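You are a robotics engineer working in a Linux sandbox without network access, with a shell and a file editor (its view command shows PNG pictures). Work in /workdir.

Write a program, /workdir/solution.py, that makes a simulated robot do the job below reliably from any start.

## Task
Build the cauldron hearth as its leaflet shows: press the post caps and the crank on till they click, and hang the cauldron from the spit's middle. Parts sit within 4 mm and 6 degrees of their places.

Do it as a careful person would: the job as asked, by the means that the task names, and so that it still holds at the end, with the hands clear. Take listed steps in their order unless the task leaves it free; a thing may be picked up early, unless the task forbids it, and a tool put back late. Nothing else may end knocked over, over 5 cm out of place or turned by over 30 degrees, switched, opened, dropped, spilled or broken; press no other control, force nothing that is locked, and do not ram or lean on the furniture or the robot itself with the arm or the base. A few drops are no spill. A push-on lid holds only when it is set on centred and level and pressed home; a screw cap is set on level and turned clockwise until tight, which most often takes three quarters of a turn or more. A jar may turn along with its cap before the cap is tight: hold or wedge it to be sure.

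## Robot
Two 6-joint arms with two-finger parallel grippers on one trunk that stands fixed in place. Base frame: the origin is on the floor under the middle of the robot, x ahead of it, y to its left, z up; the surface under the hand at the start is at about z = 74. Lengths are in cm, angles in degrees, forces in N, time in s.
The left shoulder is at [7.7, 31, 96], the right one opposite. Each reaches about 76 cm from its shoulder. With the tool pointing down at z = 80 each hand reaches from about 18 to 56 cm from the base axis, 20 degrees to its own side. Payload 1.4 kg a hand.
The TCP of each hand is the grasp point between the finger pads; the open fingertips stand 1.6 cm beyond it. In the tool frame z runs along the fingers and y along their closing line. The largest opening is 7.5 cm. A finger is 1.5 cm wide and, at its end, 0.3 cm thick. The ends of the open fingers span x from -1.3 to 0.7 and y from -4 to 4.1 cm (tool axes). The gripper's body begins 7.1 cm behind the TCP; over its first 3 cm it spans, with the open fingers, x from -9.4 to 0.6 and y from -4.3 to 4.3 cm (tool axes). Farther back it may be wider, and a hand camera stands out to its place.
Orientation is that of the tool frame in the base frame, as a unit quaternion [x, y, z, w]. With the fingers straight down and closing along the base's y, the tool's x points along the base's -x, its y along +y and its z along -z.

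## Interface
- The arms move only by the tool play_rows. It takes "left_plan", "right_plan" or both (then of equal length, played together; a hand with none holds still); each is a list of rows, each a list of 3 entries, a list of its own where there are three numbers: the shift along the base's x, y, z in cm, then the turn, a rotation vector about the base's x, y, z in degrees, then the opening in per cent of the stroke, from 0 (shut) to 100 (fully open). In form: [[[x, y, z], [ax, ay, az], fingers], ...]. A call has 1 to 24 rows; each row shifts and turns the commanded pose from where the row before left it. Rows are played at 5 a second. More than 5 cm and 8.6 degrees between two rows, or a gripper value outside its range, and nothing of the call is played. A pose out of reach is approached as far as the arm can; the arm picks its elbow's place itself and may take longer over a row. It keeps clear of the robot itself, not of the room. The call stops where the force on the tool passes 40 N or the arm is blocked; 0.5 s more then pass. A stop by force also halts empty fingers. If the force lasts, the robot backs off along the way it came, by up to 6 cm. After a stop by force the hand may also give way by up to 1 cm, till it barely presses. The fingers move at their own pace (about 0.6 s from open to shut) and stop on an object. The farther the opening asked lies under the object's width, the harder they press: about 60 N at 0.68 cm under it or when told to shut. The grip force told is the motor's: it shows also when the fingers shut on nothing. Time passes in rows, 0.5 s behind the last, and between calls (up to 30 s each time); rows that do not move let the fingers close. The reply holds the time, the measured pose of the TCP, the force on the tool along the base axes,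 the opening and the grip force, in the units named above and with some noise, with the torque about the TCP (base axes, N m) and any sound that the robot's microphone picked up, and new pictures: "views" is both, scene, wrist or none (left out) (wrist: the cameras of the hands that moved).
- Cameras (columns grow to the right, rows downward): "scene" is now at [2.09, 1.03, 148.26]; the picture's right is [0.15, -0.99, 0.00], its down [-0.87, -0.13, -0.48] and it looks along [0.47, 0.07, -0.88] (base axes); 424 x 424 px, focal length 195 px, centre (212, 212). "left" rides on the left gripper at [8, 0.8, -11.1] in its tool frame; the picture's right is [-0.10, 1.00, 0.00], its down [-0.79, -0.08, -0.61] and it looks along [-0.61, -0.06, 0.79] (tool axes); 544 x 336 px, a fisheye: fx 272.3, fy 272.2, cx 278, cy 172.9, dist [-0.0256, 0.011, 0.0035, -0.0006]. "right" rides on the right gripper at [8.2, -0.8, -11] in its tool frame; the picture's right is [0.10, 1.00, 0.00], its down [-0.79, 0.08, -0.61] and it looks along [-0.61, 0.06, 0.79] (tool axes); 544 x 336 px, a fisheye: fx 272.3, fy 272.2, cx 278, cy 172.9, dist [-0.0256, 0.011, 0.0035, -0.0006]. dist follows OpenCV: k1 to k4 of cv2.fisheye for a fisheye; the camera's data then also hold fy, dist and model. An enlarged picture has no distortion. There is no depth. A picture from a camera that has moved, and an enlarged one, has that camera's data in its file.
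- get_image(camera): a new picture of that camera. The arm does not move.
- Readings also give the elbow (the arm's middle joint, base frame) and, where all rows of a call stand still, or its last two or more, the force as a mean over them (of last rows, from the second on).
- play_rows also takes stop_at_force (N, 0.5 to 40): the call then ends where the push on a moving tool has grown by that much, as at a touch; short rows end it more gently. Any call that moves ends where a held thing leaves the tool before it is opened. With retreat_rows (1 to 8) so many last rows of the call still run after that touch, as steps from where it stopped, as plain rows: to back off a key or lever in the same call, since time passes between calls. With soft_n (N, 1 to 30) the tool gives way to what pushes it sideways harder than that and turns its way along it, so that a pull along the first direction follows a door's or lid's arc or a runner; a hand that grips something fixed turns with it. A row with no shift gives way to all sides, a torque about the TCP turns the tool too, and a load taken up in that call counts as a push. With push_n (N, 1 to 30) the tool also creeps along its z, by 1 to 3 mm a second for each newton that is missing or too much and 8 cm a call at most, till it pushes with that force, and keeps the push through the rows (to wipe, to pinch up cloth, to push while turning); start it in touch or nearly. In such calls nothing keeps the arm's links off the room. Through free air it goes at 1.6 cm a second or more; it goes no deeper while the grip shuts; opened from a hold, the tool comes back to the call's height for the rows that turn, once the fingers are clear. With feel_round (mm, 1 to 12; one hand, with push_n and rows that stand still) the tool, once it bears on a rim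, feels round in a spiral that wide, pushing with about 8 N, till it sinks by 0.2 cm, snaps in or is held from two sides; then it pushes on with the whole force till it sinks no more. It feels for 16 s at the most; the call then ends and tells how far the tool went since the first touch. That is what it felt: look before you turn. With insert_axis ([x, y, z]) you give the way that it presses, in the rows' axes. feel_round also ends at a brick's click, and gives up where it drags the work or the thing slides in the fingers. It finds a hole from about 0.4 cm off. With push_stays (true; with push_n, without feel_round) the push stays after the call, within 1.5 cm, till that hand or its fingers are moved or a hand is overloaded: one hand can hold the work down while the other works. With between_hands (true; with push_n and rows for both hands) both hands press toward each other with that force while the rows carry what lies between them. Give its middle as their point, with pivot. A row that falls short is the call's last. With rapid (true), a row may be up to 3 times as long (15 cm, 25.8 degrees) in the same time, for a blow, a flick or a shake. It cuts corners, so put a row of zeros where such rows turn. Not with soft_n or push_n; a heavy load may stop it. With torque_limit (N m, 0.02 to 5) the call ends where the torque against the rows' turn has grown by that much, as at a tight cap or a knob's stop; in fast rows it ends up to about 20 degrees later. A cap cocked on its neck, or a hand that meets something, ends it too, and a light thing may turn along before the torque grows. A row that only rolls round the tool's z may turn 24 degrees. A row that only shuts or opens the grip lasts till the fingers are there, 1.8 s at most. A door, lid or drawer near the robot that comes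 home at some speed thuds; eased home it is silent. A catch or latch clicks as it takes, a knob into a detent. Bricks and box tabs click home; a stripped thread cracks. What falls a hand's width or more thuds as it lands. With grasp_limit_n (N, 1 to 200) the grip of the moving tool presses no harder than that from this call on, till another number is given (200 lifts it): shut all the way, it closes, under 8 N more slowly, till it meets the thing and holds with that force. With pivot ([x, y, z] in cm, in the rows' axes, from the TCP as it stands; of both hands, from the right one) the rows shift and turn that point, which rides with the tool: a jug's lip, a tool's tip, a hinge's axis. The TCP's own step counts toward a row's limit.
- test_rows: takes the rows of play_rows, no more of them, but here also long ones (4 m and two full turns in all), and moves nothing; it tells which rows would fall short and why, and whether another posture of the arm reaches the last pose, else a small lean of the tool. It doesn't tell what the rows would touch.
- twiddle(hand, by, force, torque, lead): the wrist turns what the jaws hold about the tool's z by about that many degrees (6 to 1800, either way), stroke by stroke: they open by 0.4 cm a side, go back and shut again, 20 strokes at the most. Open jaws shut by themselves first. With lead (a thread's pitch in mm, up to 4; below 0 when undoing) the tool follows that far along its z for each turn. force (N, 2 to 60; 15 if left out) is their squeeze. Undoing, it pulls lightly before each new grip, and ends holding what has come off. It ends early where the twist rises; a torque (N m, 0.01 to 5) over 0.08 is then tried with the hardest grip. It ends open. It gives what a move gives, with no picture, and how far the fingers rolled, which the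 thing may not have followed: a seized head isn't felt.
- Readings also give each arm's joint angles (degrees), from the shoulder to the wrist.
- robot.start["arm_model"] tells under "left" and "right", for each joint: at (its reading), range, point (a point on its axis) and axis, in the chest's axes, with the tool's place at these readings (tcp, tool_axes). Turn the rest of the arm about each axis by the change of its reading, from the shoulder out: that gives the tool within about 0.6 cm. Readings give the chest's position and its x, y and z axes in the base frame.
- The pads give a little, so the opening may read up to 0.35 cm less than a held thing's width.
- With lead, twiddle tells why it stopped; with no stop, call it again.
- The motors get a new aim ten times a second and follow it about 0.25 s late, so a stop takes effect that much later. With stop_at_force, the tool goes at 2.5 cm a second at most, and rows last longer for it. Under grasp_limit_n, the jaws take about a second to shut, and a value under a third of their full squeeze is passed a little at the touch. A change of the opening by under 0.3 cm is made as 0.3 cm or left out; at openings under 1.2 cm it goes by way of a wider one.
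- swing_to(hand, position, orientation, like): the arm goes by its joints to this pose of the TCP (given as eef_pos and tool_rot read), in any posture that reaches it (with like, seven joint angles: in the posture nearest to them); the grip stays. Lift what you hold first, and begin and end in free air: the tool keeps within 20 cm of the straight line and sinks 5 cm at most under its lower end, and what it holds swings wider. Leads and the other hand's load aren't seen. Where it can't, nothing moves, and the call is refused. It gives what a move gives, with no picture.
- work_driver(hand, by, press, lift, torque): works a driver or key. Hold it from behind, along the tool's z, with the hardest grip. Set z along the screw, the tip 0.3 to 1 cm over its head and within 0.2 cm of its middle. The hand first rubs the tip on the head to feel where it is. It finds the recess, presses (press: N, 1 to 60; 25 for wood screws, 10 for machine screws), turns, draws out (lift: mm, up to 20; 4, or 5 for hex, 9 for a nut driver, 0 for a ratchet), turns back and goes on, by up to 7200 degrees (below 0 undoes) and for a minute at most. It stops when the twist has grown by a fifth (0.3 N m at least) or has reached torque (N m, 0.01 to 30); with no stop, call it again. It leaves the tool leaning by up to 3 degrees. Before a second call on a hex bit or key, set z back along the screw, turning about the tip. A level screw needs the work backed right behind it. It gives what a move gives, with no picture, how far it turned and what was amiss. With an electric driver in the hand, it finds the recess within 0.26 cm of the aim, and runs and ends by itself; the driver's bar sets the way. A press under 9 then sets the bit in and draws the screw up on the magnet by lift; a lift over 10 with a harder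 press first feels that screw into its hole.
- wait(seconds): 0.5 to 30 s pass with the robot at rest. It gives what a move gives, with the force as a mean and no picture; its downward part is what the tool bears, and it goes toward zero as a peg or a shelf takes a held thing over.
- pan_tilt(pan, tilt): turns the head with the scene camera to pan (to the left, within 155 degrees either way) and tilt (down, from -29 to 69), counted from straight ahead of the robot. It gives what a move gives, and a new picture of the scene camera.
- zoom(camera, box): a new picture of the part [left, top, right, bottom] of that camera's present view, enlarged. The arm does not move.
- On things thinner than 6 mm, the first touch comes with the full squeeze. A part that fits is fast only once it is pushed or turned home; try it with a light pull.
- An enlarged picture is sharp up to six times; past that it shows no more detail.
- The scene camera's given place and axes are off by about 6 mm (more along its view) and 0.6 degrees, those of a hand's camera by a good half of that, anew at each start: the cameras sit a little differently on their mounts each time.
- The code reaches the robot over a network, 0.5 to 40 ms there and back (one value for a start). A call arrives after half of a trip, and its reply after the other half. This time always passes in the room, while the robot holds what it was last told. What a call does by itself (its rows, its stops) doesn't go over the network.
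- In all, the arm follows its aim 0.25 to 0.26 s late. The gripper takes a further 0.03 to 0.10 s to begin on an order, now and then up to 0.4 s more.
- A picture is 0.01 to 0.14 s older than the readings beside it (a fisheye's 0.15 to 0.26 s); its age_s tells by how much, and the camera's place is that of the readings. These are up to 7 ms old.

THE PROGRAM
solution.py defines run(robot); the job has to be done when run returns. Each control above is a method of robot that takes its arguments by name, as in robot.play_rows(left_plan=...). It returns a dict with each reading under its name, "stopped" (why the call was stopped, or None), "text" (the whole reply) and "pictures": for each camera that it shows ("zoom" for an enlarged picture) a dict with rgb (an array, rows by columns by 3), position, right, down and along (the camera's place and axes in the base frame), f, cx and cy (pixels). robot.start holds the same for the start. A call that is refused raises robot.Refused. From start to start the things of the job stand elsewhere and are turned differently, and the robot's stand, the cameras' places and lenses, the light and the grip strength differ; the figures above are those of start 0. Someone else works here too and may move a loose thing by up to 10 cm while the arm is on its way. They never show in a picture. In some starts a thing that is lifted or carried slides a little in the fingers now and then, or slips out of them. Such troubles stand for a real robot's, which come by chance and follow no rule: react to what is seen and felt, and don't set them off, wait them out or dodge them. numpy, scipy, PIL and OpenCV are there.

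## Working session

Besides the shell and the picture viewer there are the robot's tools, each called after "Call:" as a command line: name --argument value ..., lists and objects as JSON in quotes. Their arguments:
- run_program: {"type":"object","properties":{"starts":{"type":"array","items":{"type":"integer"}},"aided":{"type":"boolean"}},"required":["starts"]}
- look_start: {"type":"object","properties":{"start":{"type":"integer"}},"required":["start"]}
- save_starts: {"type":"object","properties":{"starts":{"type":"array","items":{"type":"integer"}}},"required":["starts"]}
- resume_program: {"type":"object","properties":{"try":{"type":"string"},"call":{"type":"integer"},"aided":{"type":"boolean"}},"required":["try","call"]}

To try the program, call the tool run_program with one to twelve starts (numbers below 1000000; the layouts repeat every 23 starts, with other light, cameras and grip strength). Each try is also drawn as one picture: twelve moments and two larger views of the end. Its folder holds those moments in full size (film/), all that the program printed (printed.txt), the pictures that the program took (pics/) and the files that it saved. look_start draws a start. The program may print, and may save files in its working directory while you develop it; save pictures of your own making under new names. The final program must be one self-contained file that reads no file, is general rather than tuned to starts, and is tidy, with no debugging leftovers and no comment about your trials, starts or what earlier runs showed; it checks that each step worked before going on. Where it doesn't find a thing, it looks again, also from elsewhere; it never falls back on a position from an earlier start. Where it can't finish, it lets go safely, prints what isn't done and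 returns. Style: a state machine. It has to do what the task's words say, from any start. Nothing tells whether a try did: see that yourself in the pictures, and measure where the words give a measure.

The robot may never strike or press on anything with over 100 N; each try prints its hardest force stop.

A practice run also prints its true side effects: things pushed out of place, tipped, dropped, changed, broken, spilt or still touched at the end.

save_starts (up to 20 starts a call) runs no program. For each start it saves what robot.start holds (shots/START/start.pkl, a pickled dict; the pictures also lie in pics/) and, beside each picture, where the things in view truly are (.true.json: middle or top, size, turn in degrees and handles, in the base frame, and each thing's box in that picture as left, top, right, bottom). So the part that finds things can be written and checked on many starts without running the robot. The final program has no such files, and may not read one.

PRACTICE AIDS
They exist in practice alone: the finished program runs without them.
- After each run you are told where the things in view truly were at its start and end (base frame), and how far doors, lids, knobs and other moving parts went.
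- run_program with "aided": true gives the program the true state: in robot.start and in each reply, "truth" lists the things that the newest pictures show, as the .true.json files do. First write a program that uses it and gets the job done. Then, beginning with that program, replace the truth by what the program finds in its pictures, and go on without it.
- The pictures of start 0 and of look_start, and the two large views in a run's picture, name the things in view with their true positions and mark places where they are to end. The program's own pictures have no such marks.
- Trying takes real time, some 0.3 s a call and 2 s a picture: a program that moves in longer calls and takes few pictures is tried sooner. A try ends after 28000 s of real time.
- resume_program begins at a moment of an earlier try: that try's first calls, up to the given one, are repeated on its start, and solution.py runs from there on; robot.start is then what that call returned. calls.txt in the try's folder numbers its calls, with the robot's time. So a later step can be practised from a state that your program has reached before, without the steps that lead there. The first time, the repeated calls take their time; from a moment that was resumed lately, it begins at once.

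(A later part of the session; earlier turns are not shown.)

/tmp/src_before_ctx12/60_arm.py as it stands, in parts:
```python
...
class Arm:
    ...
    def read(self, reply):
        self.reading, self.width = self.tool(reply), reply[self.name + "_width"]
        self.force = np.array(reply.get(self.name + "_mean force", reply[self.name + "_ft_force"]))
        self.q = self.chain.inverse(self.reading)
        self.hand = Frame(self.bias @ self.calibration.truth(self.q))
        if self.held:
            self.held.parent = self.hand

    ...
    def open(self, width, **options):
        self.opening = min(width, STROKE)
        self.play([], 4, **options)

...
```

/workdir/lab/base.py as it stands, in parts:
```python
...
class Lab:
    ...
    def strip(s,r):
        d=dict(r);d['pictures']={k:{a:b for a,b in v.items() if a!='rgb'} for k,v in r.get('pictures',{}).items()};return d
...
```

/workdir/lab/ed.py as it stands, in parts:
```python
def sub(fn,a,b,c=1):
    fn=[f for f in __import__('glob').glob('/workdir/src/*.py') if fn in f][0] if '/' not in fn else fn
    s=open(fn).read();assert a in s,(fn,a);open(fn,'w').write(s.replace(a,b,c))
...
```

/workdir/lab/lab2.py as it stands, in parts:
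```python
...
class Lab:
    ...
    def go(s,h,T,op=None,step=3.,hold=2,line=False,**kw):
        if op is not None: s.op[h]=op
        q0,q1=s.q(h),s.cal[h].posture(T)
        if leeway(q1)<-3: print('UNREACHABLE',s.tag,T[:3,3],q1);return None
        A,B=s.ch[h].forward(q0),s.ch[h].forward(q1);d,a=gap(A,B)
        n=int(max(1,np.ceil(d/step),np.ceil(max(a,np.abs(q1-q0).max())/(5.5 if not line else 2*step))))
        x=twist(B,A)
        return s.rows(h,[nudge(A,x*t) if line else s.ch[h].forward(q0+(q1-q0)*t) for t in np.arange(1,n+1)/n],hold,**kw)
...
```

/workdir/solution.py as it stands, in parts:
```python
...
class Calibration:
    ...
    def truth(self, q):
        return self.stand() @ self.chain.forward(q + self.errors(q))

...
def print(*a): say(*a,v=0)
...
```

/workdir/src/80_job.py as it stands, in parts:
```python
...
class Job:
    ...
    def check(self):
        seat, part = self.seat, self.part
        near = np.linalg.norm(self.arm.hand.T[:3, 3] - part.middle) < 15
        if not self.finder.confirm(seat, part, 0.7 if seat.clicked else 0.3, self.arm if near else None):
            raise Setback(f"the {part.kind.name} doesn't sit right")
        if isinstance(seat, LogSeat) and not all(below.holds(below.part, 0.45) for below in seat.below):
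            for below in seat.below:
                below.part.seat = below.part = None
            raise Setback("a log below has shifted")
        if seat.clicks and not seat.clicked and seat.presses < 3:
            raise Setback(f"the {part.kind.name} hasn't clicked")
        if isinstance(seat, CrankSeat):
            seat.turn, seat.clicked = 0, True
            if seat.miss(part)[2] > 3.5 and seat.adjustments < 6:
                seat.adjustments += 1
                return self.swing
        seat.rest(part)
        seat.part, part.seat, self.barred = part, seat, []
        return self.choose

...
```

```bash
cd /workdir; python3 - <<'EOF'
exec(open('/workdir/lab/ed.py').read())
sub('80_','seat.presses < 3','seat.presses < 5')
EOF
cat mk.sh; cat src/00_head.py src/40_kinematics.py src/45_hand.py src/50_space.py src/55_grips.py; python3 -m pyflakes --version
```

```text
#!/bin/bash
cd /workdir; (cat src/00_head.py src/10_geometry.py src/20_vision.py src/40_kinematics.py src/25_colour.py src/30_kit.py src/45_hand.py; cat lab/lab2.py lab/$1.py) > solution.py; python3 -m py_compile solution.py
from contextlib import suppress
from functools import cached_property
from itertools import chain

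import cv2
import numpy as np
from scipy.linalg import block_diag
from scipy.sparse.csgraph import dijkstra
from scipy.spatial import ConvexHull, cKDTree
from scipy.spatial.transform import Rotation

# ---------------------------------------------------------------- kinematics

DOWN = np.diag([-1.0, 1.0, -1.0])
WRIST = np.array([-4.4, 0.0, -16.63])
UPPER_ARM, FOREARM, WRIST_LINK = 26.4, np.array([24.5, 0.0, 6.0]), 7.4
JOINT_AXES = np.array([EZ, EY, EY, EY, EX, EZ])
CROSS = np.cross(np.eye(3), JOINT_AXES[:, None])
SQUARE = np.array([0.0, 0.0, 90.0, 90.0, 90.0, 0.0])
LOWEST = np.array([-148.0, -88.0, 2.0, -88.0, 2.0, -118.0])
HIGHEST = np.array([173.0, 118.0, 175.0, 88.0, 178.0, 118.0])
# How far (degrees) each joint trails its command by friction, and for each N m of load.
DRAG = np.array([0.12, 0.3, 0.06, 0.08, 0.14, 0.12])
GIVE = np.degrees(1 / np.array([80, 80, 80, 11, 11, 10]))
# The arm counts as blocked when its command leads by more than this (cm at the tool, degrees at a joint).
LONGEST_LEAD = 10.8, 14.0


def aim(yaw=0.0, pitch=0.0, roll=0.0):
    """A tool that points down, pitched away from the robot and turned about the vertical."""
    return turn(EZ, yaw) @ turn(EY, -pitch) @ turn(EX, roll) @ DOWN


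class Chain:
    """Forward and inverse kinematics of one arm; side is 1 for the left one, -1 for the right."""

    def __init__(self, side):
        self.foot = np.array([6.0, 30.0 * side, 96.0])
        self.sense = np.array([-side, 1, 1, 1, side, side], float)

    def links(self, q):
        """A point on each joint's axis, the axes, and the pose of the TCP; for one posture or a stack."""
        a = np.radians((q - SQUARE) * self.sense)[..., None, None] * np.ones((3, 3))
        turns = np.eye(3) + np.sin(a) * CROSS + (1 - np.cos(a)) * (CROSS @ CROSS)
        R, p = np.eye(3), self.foot
        points, axes = np.zeros((2,) + q.shape + (3,))
        for k, step in enumerate((2 * EX, UPPER_ARM * EZ, FOREARM, -WRIST_LINK * EZ, 0 * EZ, -DOWN @ WRIST)):
            points[..., k, :], axes[..., k, :] = p, R @ JOINT_AXES[k] * self.sense[k]
            R = R @ turns[..., k, :, :]
            p = p + R @ step
        return points, axes, pose(R @ DOWN, p)

    def forward(self, q):
        return self.links(q)[2]

    def torques(self, q, point, force):
        """The joints' torques (N m) with which the hand bears with a force at a point."""
        points, axes, _ = self.links(q)
        return np.cross(axes, point - points) @ force / 100

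    def strength(self, q, point, way):
        """The force with which the hand can bear along a way before its command leads too far."""
        lead = GIVE * self.torques(q, point, way)
        cm = np.linalg.norm((self.forward(q + lead) - self.forward(q))[..., :3, 3], axis=-1)
        return np.minimum(LONGEST_LEAD[0] / cm, LONGEST_LEAD[1] / np.abs(lead).max(-1))

    def inverse(self, T):
        """Joint angles for a pose or a stack of poses; not a number where well out of reach."""
        R = T[..., :3, :3]
        w = T[..., :3, 3] + R @ WRIST - self.foot
        swing = np.arctan2(w[..., 1], w[..., 0])
        c, s = np.cos(swing)[..., None], np.sin(swing)[..., None]
        M = R @ DOWN
        out, side, up = c * M[..., 0, :] + s * M[..., 1, :], c * M[..., 1, :] - s * M[..., 0, :], M[..., 2, :]
        pitch = np.arctan2(out[..., 2], up[..., 2])
        lean = np.arcsin(np.clip(-side[..., 2], -1, 1))
        roll = np.arctan2(side[..., 0], side[..., 1])
        x = np.hypot(w[..., 0], w[..., 1]) - 2 + WRIST_LINK * np.sin(pitch)
        z = w[..., 2] + WRIST_LINK * np.cos(pitch)
        lower = np.linalg.norm(FOREARM)
        cosine = (x * x + z * z - UPPER_ARM ** 2 - lower ** 2) / (2 * UPPER_ARM * lower)
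        bend = np.arccos(np.where(np.abs(cosine) < 1.08, np.clip(cosine, -1, 0.99), np.nan))
        shoulder = np.arctan2(x, z) - np.arctan2(lower * np.sin(bend), UPPER_ARM + lower * np.cos(bend))
        elbow = bend - np.arctan2(FOREARM[0], FOREARM[2])
        a = np.stack([swing, shoulder, elbow, pitch - shoulder - elbow, lean, roll], -1)
        q = SQUARE + self.sense * np.degrees(a)
        q[..., 3] = (q[..., 3] + 180) % 360 - 180
        return q


def leeway(q):
    """How far (degrees) a posture keeps from the joints' ends and from a stretched elbow."""
    room = np.minimum(q - LOWEST, HIGHEST - q)
    room[..., 2] = np.minimum(room[..., 2], (q[..., 2] - 27) / 2)
    return np.nan_to_num(room.min(-1), nan=-99.0)


class Calibration:
    """What lies between an arm's readings and the truth, learnt from its camera's views of the slab.

    The unknowns: joint offsets (6), sag under the hand's weight (6), the foot's place and tilt (6)
    and the camera's seat on the hand (6)."""

    PLAY = np.radians([0.13, 0.08, 0.08, 0.14, 0.14, 0.14])

    def __init__(self, chain, mount):
        self.chain, self.seat = chain, mount
        self.x, self.views = np.zeros(24), []
        self.prior = block_diag(np.diag(np.radians([1.5, 1.5, 1.5, 3, 3, 4]) ** 2),
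                                np.diag(np.radians([0.01, 0.2, 0.2, 0.4, 0.4, 0.3]) ** 2),
                                spread(0.8, (0.15, 0.15, 0.01)), spread(0.3, 0.4))
        self.covariance = self.prior.copy()

    @property
    def mount(self):
        return nudge(self.seat, self.x[18:])

    def loads(self, q):
        points, axes, T = self.chain.links(q)
        lever = np.cross(carry(T, [(-3, 0, -8)]) - points, -EZ)
        return (lever * axes).sum(-1) / (10, 30, 30, 10, 10, 10)

    def errors(self, q):
        return np.degrees(self.x[:6] + self.x[6:12] * self.loads(q))

    def stand(self):
        foot = shift(self.chain.foot)
        return nudge(foot, self.x[12:18]) @ inverse(foot)

    def truth(self, q):
        return self.stand() @ self.chain.forward(q + self.errors(q))

    def posture(self, T):
        """The readings at which the hand truly has this pose."""
        q = self.chain.inverse(inverse(self.stand()) @ T)
        return q - self.errors(q - np.degrees(self.x[:6]))

    def jacobian(self, q, point):
        """How a frame at this point of the hand moves with each unknown, and the play's covariance."""
        points, axes, T = self.chain.links(q + self.errors(q))
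        joints = np.c_[np.cross(axes, point - points), axes].T
        foot = np.eye(6)
        foot[:3, 3:] = np.cross(np.eye(3), point - self.chain.foot).T
        play = (joints * self.PLAY ** 2) @ joints.T + spread(0.03, 0.04)
        return np.c_[joints, joints * self.loads(q), foot, np.kron(np.eye(2), T[:3, :3])], play

    def doubt(self, q):
        """Covariance of the hand's true pose in this posture."""
        J, play = self.jacobian(q, self.truth(q)[:3, 3])
        return J[:, :18] @ self.covariance[:18, :18] @ J[:, :18].T + play

    def novelty(self, q):
        """How much a view from this posture would teach."""
        J, play = self.jacobian(q, self.truth(q)[:3, 3])
        return np.linalg.slogdet(np.eye(6) + np.linalg.solve(play, J @ self.covariance @ J.T))[1]

    def learn(self, q, camera, covariance):
        """Take in one measured pose of the camera."""
        self.views.append((q, camera, covariance))
        for _ in range(3 if len(self.views) < 4 else 1):
            H = np.linalg.inv(self.prior)
            b = -H @ self.x
            for posture, seen, noise in self.views:
                J, play = self.jacobian(posture, seen[:3, 3])
                miss = twist(seen, self.truth(posture) @ self.mount)
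                W = np.linalg.inv(noise + play)
                if len(self.views) > 4:
                    W = W / (1 + miss @ W @ miss / 25)
                H, b = H + J.T @ W @ J, b + J.T @ W @ miss
            self.covariance = np.linalg.inv(H)
            self.x = self.x + self.covariance @ b


# ---------------------------------------------------------------- the shape of the hand

STROKE = 7.5
# Sections of a finger in the tool frame: z, the x of its slanted back, its thickness.
FINGER = np.array([(1.6, -0.5, 0.3), (-0.9, -3.0, 0.7), (-3.1, -5.2, 1.7), (-4.7, -7.5, 2.5), (-5.3, -9.6, 2.6),
                   (-6.4, -9.6, 2.6)])
FINGER_FRONT = 0.65


def finger_shape(side):
    rows = [[(x, side * y, z) for x in (FINGER_FRONT, back) for y in (0, thick)] for z, back, thick in FINGER]
    return Shape([Solid(np.array(a + b), "black") for a, b in zip(rows, rows[1:])])


def palm_shape():
    return Shape([box((-9.4, 0.9), (-4.4, 4.4), (-8.8, -6.4), "black"),
                  rod((-4.4, 0, -8.8), (-4.4, 0, -19), 3.2, "black", 8), rod((0, 0, -10), (7, 0, -13), 1.0, "black", 6)])


def hand_balls():
    """Balls that fill the shut hand: x, y, z, radius, and the share of the opening by which each moves."""
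    balls, z = [], FINGER[0, 0] - 0.15
    while z > FINGER[-1, 0]:
        back, thick = (np.interp(-z, -FINGER[:, 0], FINGER[:, k]) for k in (1, 2))
        r = thick / 2
        pitch = max(0.4, 1.3 * r)
        balls += [(x, side * r, z, r, side / 2) for side in (1, -1)
                  for x in np.linspace(back + r, FINGER_FRONT - r, int((FINGER_FRONT - back) / pitch) + 1)]
        z -= pitch
    balls += [(x, y, -7.6, 1.6, 0) for x in np.linspace(-8.4, -0.4, 5) for y in np.linspace(-3.4, 3.4, 4)]
    balls += [(-4.4, 0, z, 3.3, 0) for z in (-10.5, -13, -15.5)] + [(-8.3, 0, -10, 2.2, 0)]
    balls += [(8.6, y, -11.9, 2.0, 0) for y in (-0.8, 0.8)] + [(x, 0, -10 - x / 3, 1.6, 0) for x in (1, 3.5, 6)]
    return np.array(balls)


BALLS = hand_balls()
PIECES = finger_shape(1), finger_shape(-1), palm_shape()


def hand_centres(T, opening):
    """Where the hand's balls lie in a stack of poses, each with its own opening."""
    return carry(T, BALLS[:, :3]) + (BALLS[:, 4] * np.reshape(opening, (-1, 1)))[..., None] * T[:, None, :3, 1]


def arm_balls(chain, q):
    """Centres and radii of balls that cover the wrist and the forearm in a stack of postures."""
    points, axes, _ = chain.links(q)
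    elbow, knuckle, wrist = points[:, 2], points[:, 3], points[:, 4]
    centres = [wrist + k * axes[:, 4] for k in (-7, -3.5, 0, 3.5, 7)]
    centres += [(wrist + knuckle) / 2] + [knuckle + t * (elbow - knuckle) for t in (0, 0.2, 0.4, 0.6)]
    return np.stack(centres, 1), np.array([3.8] * 5 + [5.5] * 5)


# ---------------------------------------------------------------- keeping clear

# The robot's base and chest, each as the x and z that it reaches to.
BODY, SHOULDER_RADIUS = ((16.5, 86.0), (7.0, 100.0)), 7.0
SPHERE = directions(20)


def ball_dots(centres, radii):
    return (centres[:, None] + radii[:, None, None] * SPHERE).reshape(-1, 3)


def body_distance(chain, points):
    x, y, z = np.moveaxis(points - chain.foot, -1, 0)
    distance = np.linalg.norm([x, y, np.maximum(z, 0)], axis=0) - SHOULDER_RADIUS
    for corner in BODY:
        distance = np.minimum(distance, np.linalg.norm(np.maximum(points[..., ::2] - corner, 0), axis=-1))
    return distance


def off_body(chain, q, opening):
    """How far the robot, by its own readings, has the hand and the wrist from its body in a stack of postures."""
    links, sizes = arm_balls(chain, q)
    centres = np.concatenate([hand_centres(chain.forward(q), opening), links[:, :-3]], 1)
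    return (body_distance(chain, centres) - np.r_[BALLS[:, 3], sizes[:-3]]).min(1)


def clearance(tree, centres, radii, limit):
    """How far the nearest ball of each row keeps from the tree's points, up to a limit."""
    room = np.full(len(centres), limit, float)
    for group in (radii < 0.8, radii >= 0.8):
        if group.any() and len(centres):
            distance = tree.query(centres[:, group], distance_upper_bound=limit + radii[group].max())[0]
            room = np.minimum(room, (distance - radii[group]).min(1))
    return room


class Space:
    """The room that the table, the things on it, the robot's body and the other arm leave to one arm.

    A plan keeps a reserve of room and reach, which a lenient space gives up."""

    def __init__(self, arm, but=(), alone=False, floor=0.0, lenient=False):
        self.arm, self.world, self.floor, self.lenient = arm, arm.world, floor, lenient
        dots = [carry(b.T, b.shape.dots) for b in arm.world.things() if b not in but and b is not arm.held]
        self.tree = cKDTree(np.vstack(dots if alone else dots + [arm.other.dots()]))

    def rooms(self, T, q, opening, limit, load=None):
        """How far the hand, the forearm and a load (points in the tool frame) keep from the ground,
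        and how far from the things, in a stack of postures."""
        links, sizes = arm_balls(self.arm.chain, q)
        centres, radii = np.concatenate([hand_centres(T, opening), links], 1), np.r_[BALLS[:, 3], sizes]
        if load is not None:
            centres, radii = np.concatenate([centres, carry(T, load)], 1), np.r_[radii, np.full(len(load), 0.1)]
        ground, things = (centres[..., 2] - self.world.level(centres) - radii).min(1), np.zeros(len(T))
        things[ground > -0.4] = clearance(self.tree, centres[ground > -0.4], radii, limit)
        return np.minimum([ground - self.floor, things], limit)

    def cost(self, T, opening, need, load=None):
        """What speaks against each of a stack of hand poses; infinite if out of reach or tighter than need."""
        q = self.arm.calibration.posture(T)
        spare = leeway(q)
        least_spare, least_room, least_off = (0.5, -0.25, 0.1) if self.lenient else (4, 0, 0.6)
        live = spare > least_spare
        opening = np.broadcast_to(opening, len(T))
        live[live] = off_body(self.arm.chain, q[live], opening[live]) > least_off
        room = self.rooms(T[live], q[live], opening[live], need + 1.2, load).min(0) - need
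        cost = np.full(len(T), np.inf)
        cost[live] = 4 * np.exp(-np.maximum(room, 0) / 0.3) + 4 * np.exp(-spare[live] / 7)
        cost[live] += np.where(room < least_room, np.inf, 0)
        return cost

    def screened(self, eyes, point, skip):
        """Whether something stands in the line from each eye to a point, its last few centimetres aside."""
        to = eyes - point
        steps = np.linspace(skip, np.linalg.norm(to, axis=1), 16).T
        lines = point + unit(to)[:, None] * steps[..., None]
        return (clearance(self.tree, lines, np.zeros(16), 0.9) < 0.8) | (body_distance(self.arm.chain, lines).min(1) < 1.5)

    def route(self, goal, margin):
        """Postures, one for each row, that lead from the present one to the goal; None if there are none."""
        arm, calibration, rng = self.arm, self.arm.calibration, self.world.rng
        load, opening = arm.load(), arm.width
        ends = np.array([arm.q, goal])
        places = calibration.truth(ends)
        tight = self.rooms(places, ends, opening, margin, load)[:, None]
        least_off = min(off_body(arm.chain, ends, opening).min() - 0.1, 0.5)

        def spare(q):
            T = calibration.truth(q)
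            away = np.linalg.norm(T[:, None, :3, 3] - places[:, :3, 3], axis=2)
            rooms = self.rooms(T, q, opening, margin + 1.5, load)
            needs = np.minimum((tight - 0.1 - 0.2 * np.abs(tight) + 0.15 * away).min(2), margin)
            return np.minimum((rooms - needs).min(0), off_body(arm.chain, q, opening) - least_off), rooms.min(0), T

        def leg(a, b):
            return np.linspace(a, b, int(np.abs(b - a).max() / 1.2) + 3)

        nodes = ends
        if spare(leg(*ends))[0].min() < 0:
            T = calibration.truth(np.linspace(*ends, 5))
            moves = [(back, up, pull) for back in (0, 3, 7) for up in (0, 4, 9, 16, 23) for pull in (0, 8)]
            vias = [shift(-pull, 0, up) @ U @ shift(0, 0, -back) for U in T for back, up, pull in moves]
            vias += [nudge(vias[i], rng.normal(0, (5, 5, 4, 0.4, 0.4, 0.4))) for i in rng.integers(len(vias), size=60)]
            q = calibration.posture(np.array(vias))
            q = q[leeway(q) > 1]
            q = q[np.abs(q[:, None] - ends).max(2).min(1) > 1]
            nodes = np.vstack([ends, q[spare(q)[0] > 0.2]])
        marks = np.c_[nodes / 4, calibration.truth(nodes)[:, :3, 3]]
        length, tried = np.linalg.norm(marks[:, None] - marks, axis=2) + 2, set()
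        while len(tried) < 500:
            before = dijkstra(length, indices=1, return_predecessors=True)[1]
            if before[0] < 0:
                return None
            path = [0]
            while path[-1] != 1:
                path.append(before[path[-1]])
            for a, b in zip(path, path[1:]):
                if (a, b) not in tried:
                    tried.add((a, b))
                    if spare(leg(nodes[a], nodes[b]))[0].min() < 0:
                        length[a, b] = length[b, a] = 0
                        length[[a, b]] *= 1.02
                        length[:, [a, b]] *= 1.02
                        break
            else:
                return np.vstack([self.pace(q, *spare(q)[1:]) for q in map(leg, nodes[path], nodes[path[1:]])])
        return None

    @staticmethod
    def pace(q, room, T):
        """Thin a straight leg out to rows, the shorter the less room there is; it ends with a row at rest."""
        shifts = np.linalg.norm(np.diff(T[:, :3, 3], axis=0), axis=1)
        turns = np.degrees(Rotation.from_matrix(T[1:, :3, :3] @ T[:-1, :3, :3].swapaxes(1, 2)).magnitude())
        turns = np.maximum(turns, np.abs(np.diff(q, axis=0)).max(1))
        time = np.r_[0, np.cumsum(np.maximum(shifts, turns / 2) / np.clip(room[1:], 1.0, 3.2))]
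        at = np.interp(np.linspace(0, time[-1], int(time[-1]) + 2), time, np.linspace(0, 1, len(q)))
        return q[0] + np.outer(np.r_[at[1:], 1], q[-1] - q[0])


# ---------------------------------------------------------------- choosing grips

# How much wider than a part the fingers stand to take it and to let it go.
TAKE_SLACK, LEAVE_SLACK = 1.4, 0.7
PASSING_COST, SET_DOWN_COST = 10.0, 22.0


class Grips:
    """Ways to hold a part: for each the tool's pose in the part's frame, once for every twin of the part."""

    def __init__(self, kind, poses, widths, drawbacks):
        self.kind, self.widths, self.drawbacks = kind, widths, drawbacks
        self.poses = pose(kind.twins) @ poses[:, None]
        self.tree = cKDTree(kind.shape.dots)
        self.stand_offs = np.full(len(poses), 3.0)
        near = np.arange(len(poses))
        while len(near):
            T = poses[near] @ pose(p=np.outer(self.stand_offs[near], -EZ))
            near = near[np.minimum(self.room(T, widths[near] + TAKE_SLACK), self.room(T, widths[near] / 2)) < 1.2]
            self.stand_offs[near] += 1.5

    def room(self, T, opening):
        return clearance(self.tree, hand_centres(T, opening), BALLS[:, 3], 1.3)

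    def workable(self):
        """Those in which the hand meets the part with its pads only, and can be drawn off it."""
        keep = np.flatnonzero(self.stand_offs < 11)
        for back in (0, 0.7, 1.5, 3, 5):
            keep = keep[self.room(self.poses[keep, 0] @ shift(0, 0, -back), self.widths[keep] + 0.5) > 0.15]
        return Grips(self.kind, self.poses[keep, 0], self.widths[keep], self.drawbacks[keep])

    @cached_property
    def lay_costs(self):
        """What speaks against each grip for laying the part down: the hand has to come from above and clear the ground."""
        ups, poses = self.kind.ups.T, self.poses[:, 0]
        height = (hand_centres(poses, self.widths + LEAVE_SLACK) @ ups - BALLS[:, 3:4]).min(1) - (self.kind.shape.points @ ups).min(0)
        steep = -poses[:, :3, 2] @ ups
        return np.where((height > 0.06) & (steep > 0.7), 5 * (1 - steep), np.inf).min(1)

    def costs(self, space, course, slack, watch=None):
        """What speaks against each grip on a part that rests at the first pose of a course and is carried along it.

        watch is a point that the camera should see well, the way that the part goes there, and the part's pose."""
        count = self.poses.shape[1]
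        poses = self.poses.reshape(-1, 4, 4)
        widths, stand_offs = np.repeat(self.widths, count), np.repeat(self.stand_offs, count)
        stages = [(course[0], 0, slack, 0.05), (course[0], 1, slack, 0.7), (course[0], 0.5, slack, 0.2),
                  (course[0], 0.2, slack, 0.1)] + [(T, 0, 0, 0.05) for T in course]
        cost, live = np.zeros(len(poses)), np.arange(len(poses))
        for T, back, extra, need in stages:
            hands = T @ poses[live] @ pose(p=np.outer(back * stand_offs[live], -EZ))
            cost[live] = np.maximum(cost[live], space.cost(hands, widths[live] + extra, need))
            live = live[np.isfinite(cost[live])]
        if watch is not None and len(live):
            point, way, T = watch
            cameras = T @ poses[live] @ space.arm.calibration.mount
            x, y, z = carry(inverse(cameras), point).T
            slant = np.degrees(np.arccos(unit(point - cameras[:, :3, 3]) @ way))
            cost[live] += np.minimum(((slant - 52) / 20) ** 2, 4) + np.linalg.norm([x, y, z], axis=0) / 8
            cost[live] += 6 * ((np.abs(y) > 0.52 * z) | (np.abs(x) > z))
            cost[live] += 3 * space.screened(cameras[:, :3, 3], point, 3.0)
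        return cost.reshape(-1, count)

    def hand(self, k, twin=0):
        """Points on the hand that has this grip, in the part's frame."""
        return ball_dots(hand_centres(self.poses[k, twin][None], self.widths[k] + LEAVE_SLACK)[0], BALLS[:, 3])


def sample(costs, n):
    """Up to n of the choices with a finite cost: all of the cheapest, ever fewer of the dearer ones."""
    order = np.argsort(costs)[:np.isfinite(costs).sum()]
    return order[np.unique(np.geomspace(1, len(order), n).astype(int)) - 1] if len(order) else order


class Handover:
    """The best way to pass a part from one hand to the other in the air; its cost is infinite if there is none.

    Each side comes as an arm, its grips, and what each of them costs before or after the passing."""

    def __init__(self, giver, gives, give_costs, taker, takes, take_costs):
        self.cost, self.giver, self.taker, self.takes = np.inf, giver, taker, takes
        self.give = self.offer = self.take = None
        rng, pairs = giver.world.rng, []
        best_gives, best_takes = sample(give_costs, 60), sample(take_costs, 60)
        if not len(best_gives) or not len(best_takes):
            return
        twins = np.arange(0, takes.poses.shape[1], 1 + takes.kind.round)
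        b, twin = (m.ravel() for m in np.meshgrid(best_takes, twins))
        for a in best_gives:
            tree, room = cKDTree(gives.hand(a)), np.full(len(b), 1.2)
            away = gives.poses[a, 0, :3, 2]
            for back, gone, slack in ((0, 0, TAKE_SLACK), (0, 0, 0), (1.5, 0, TAKE_SLACK), (4, 0, TAKE_SLACK),
                                      (0, 1.5, 0), (0, 4, 0)):
                live = room > 0.3
                T = shift(gone * away) @ takes.poses[b[live], twin[live]] @ shift(0, 0, -back)
                centres = hand_centres(T, takes.widths[b[live]] + slack)
                room[live] = np.minimum(room[live], clearance(tree, centres, BALLS[:, 3], 1.2))
            cost = give_costs[a] + take_costs[b] + 10 * np.exp(-np.abs(room) / 0.4)
            pairs += [(cost[i], a, b[i], twin[i]) for i in np.flatnonzero(room > 0.3)]
        spaces = [Space(arm, alone=True) for arm in (giver, taker)]
        offers = pose(np.array([aim(giver.side * rng.uniform(-130, 30), rng.uniform(-10, 100), rng.uniform(-70, 70))
                                for _ in range(2500)]), rng.uniform((28, -12, 88), (44, 12, 106), (2500, 3)))
        offer_costs = spaces[0].cost(offers, STROKE, 3.0) + spaces[0].cost(offers @ shift(0, 0, -6), STROKE, 2.0)
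        offers, offer_costs = offers[np.isfinite(offer_costs)], offer_costs[np.isfinite(offer_costs)]
        for cost, a, k, twin in sorted(pairs)[:400]:
            if cost + 1 > self.cost:
                break
            parts = offers @ inverse(gives.poses[a, 0])
            grasps = parts @ takes.poses[k, twin]
            ease = offer_costs + 4 * np.exp(-leeway(taker.chain.inverse(grasps)) / 7)
            ease += 2 * (1 - parts[:, 2, 2]) * takes.kind.stands
            for i in np.argsort(ease)[:4]:
                if ease[i] < 8 and cost + ease[i] < self.cost:
                    ease[i] += self.crowding(spaces[1], offers[i], grasps[i], parts[i], takes.stand_offs[k])
                    if cost + ease[i] < self.cost:
                        self.cost, self.give, self.offer, self.take = cost + ease[i], a, offers[i], (k, twin)

    def crowding(self, space, offer, grasp, part, stand_off):
        """What speaks against the taker's pose, given the table and the giver's arm."""
        shape = self.takes.kind.shape
        hands = np.array([grasp, grasp @ shift(0, 0, -stand_off - 1)])
        cost = space.cost(hands, STROKE, 2.5, carry(inverse(grasp) @ part, shape.dots[::20])).max()
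        if np.isinf(cost):
            return cost
        (ours, sizes), (theirs, _) = (arm_balls(arm.chain, arm.calibration.posture(T[None]))
                                      for arm, T in ((self.taker, grasp), (self.giver, offer)))
        for links, other_links, T in ((ours, theirs, offer), (theirs, ours, grasp)):
            tree = cKDTree(ball_dots(np.r_[other_links[0], hand_centres(T[None], STROKE)[0]], np.r_[sizes, BALLS[:, 3]]))
            cost += np.inf if clearance(tree, links, sizes, 3.0)[0] < 2.5 else 0
        return cost
python3.13: No module named pyflakes
```

```bash
cd /workdir; mv mk.sh old/ 2>/dev/null; cat > doc.txt <<'EOF'
"""Builds the cauldron hearth in the order of its leaflet.

The head's camera finds the slab and the loose parts; each hand's camera then learns, from views of the slab,
how its arm's readings differ from the truth. Every part is found by fitting its shape to colours and edges,
taken with a grip that also suits its seat, brought there under the camera's eye, pushed home (the caps and
the crank till they click) and looked at once it is let go. Class Job is the state machine.
Lengths are in cm, angles in degrees, forces in N; poses are 4 x 4 matrices.
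"""
EOF
cat > release.sh <<'EOF'
#!/bin/bash
cd /workdir; python3 - <<'PY'
import glob,re
s=open('doc.txt').read()+'\n\n\n'.join(open(f).read().strip('\n') for f in sorted(glob.glob('src/*.py')))+'\n'
open('solution.py','w').write(s)
PY
python3 -m py_compile solution.py; wc solution.py
EOF
chmod +x release.sh; ./release.sh; cat > lab/unused.py <<'EOF'
import ast,collections,re
src=open('/workdir/solution.py').read();t=ast.parse(src)
loads=collections.Counter()
for n in ast.walk(t):
    if isinstance(n,ast.Name) and isinstance(n.ctx,ast.Load): loads[n.id]+=1
    if isinstance(n,ast.Attribute) and isinstance(n.ctx,ast.Load): loads[n.attr]+=1
for n in ast.walk(t):
    if isinstance(n,(ast.FunctionDef,ast.ClassDef)) and not loads[n.name] and not n.name.startswith('__'): print('def',n.name)
    if isinstance(n,ast.Attribute) and isinstance(n.ctx,ast.Store) and not loads[n.attr]: print('attr',n.attr,n.lineno)
    if isinstance(n,(ast.Import,ast.ImportFrom)):
        for a in n.names:
            if not loads[a.asname or a.name]: print('import',a.name)
for n in t.body:
    if isinstance(n,ast.Assign):
        for m in ast.walk(n):
            if isinstance(m,ast.Name) and isinstance(m.ctx,ast.Store) and not loads[m.id]: print('const',m.id)
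for f in ast.walk(t):
    if isinstance(f,ast.FunctionDef):
        L={m.id for m in ast.walk(f) if isinstance(m,ast.Name) and isinstance(m.ctx,ast.Load)}
        S={m.id for m in ast.walk(f) if isinstance(m,ast.Name) and isinstance(m.ctx,ast.Store)}|{a.arg for a in f.args.args}
        u=S-L-{'_','self'}
        if u: print('local',f.name,u)
print('long lines',[(i+1,len(l)) for i,l in enumerate(src.split('\n')) if len(l)>125])
EOF
python3 lab/unused.py; sed -n 1,30p solution.py
```

```text
  2997  18358 148670 solution.py
attr framed 377
local calibrate {'attempt'}
long lines [(1061, 127), (1065, 131), (1178, 129), (1595, 134)]
"""Builds the cauldron hearth in the order of its leaflet.

The head's camera finds the slab and the loose parts; each hand's camera then learns, from views of the slab,
how its arm's readings differ from the truth. Every part is found by fitting its shape to colours and edges,
taken with a grip that also suits its seat, brought there under the camera's eye, pushed home (the caps and
the crank till they click) and looked at once it is let go. Class Job is the state machine.
Lengths are in cm, angles in degrees, forces in N; poses are 4 x 4 matrices.
"""
from contextlib import suppress
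from functools import cached_property
from itertools import chain

import cv2
import numpy as np
from scipy.linalg import block_diag
from scipy.sparse.csgraph import dijkstra
from scipy.spatial import ConvexHull, cKDTree
from scipy.spatial.transform import Rotation


# ---------------------------------------------------------------- geometry

EX, EY, EZ = np.eye(3)


def unit(v):
    v = np.asarray(v, float)
    return v / np.maximum(np.linalg.norm(v, axis=-1, keepdims=True), 1e-12)
```

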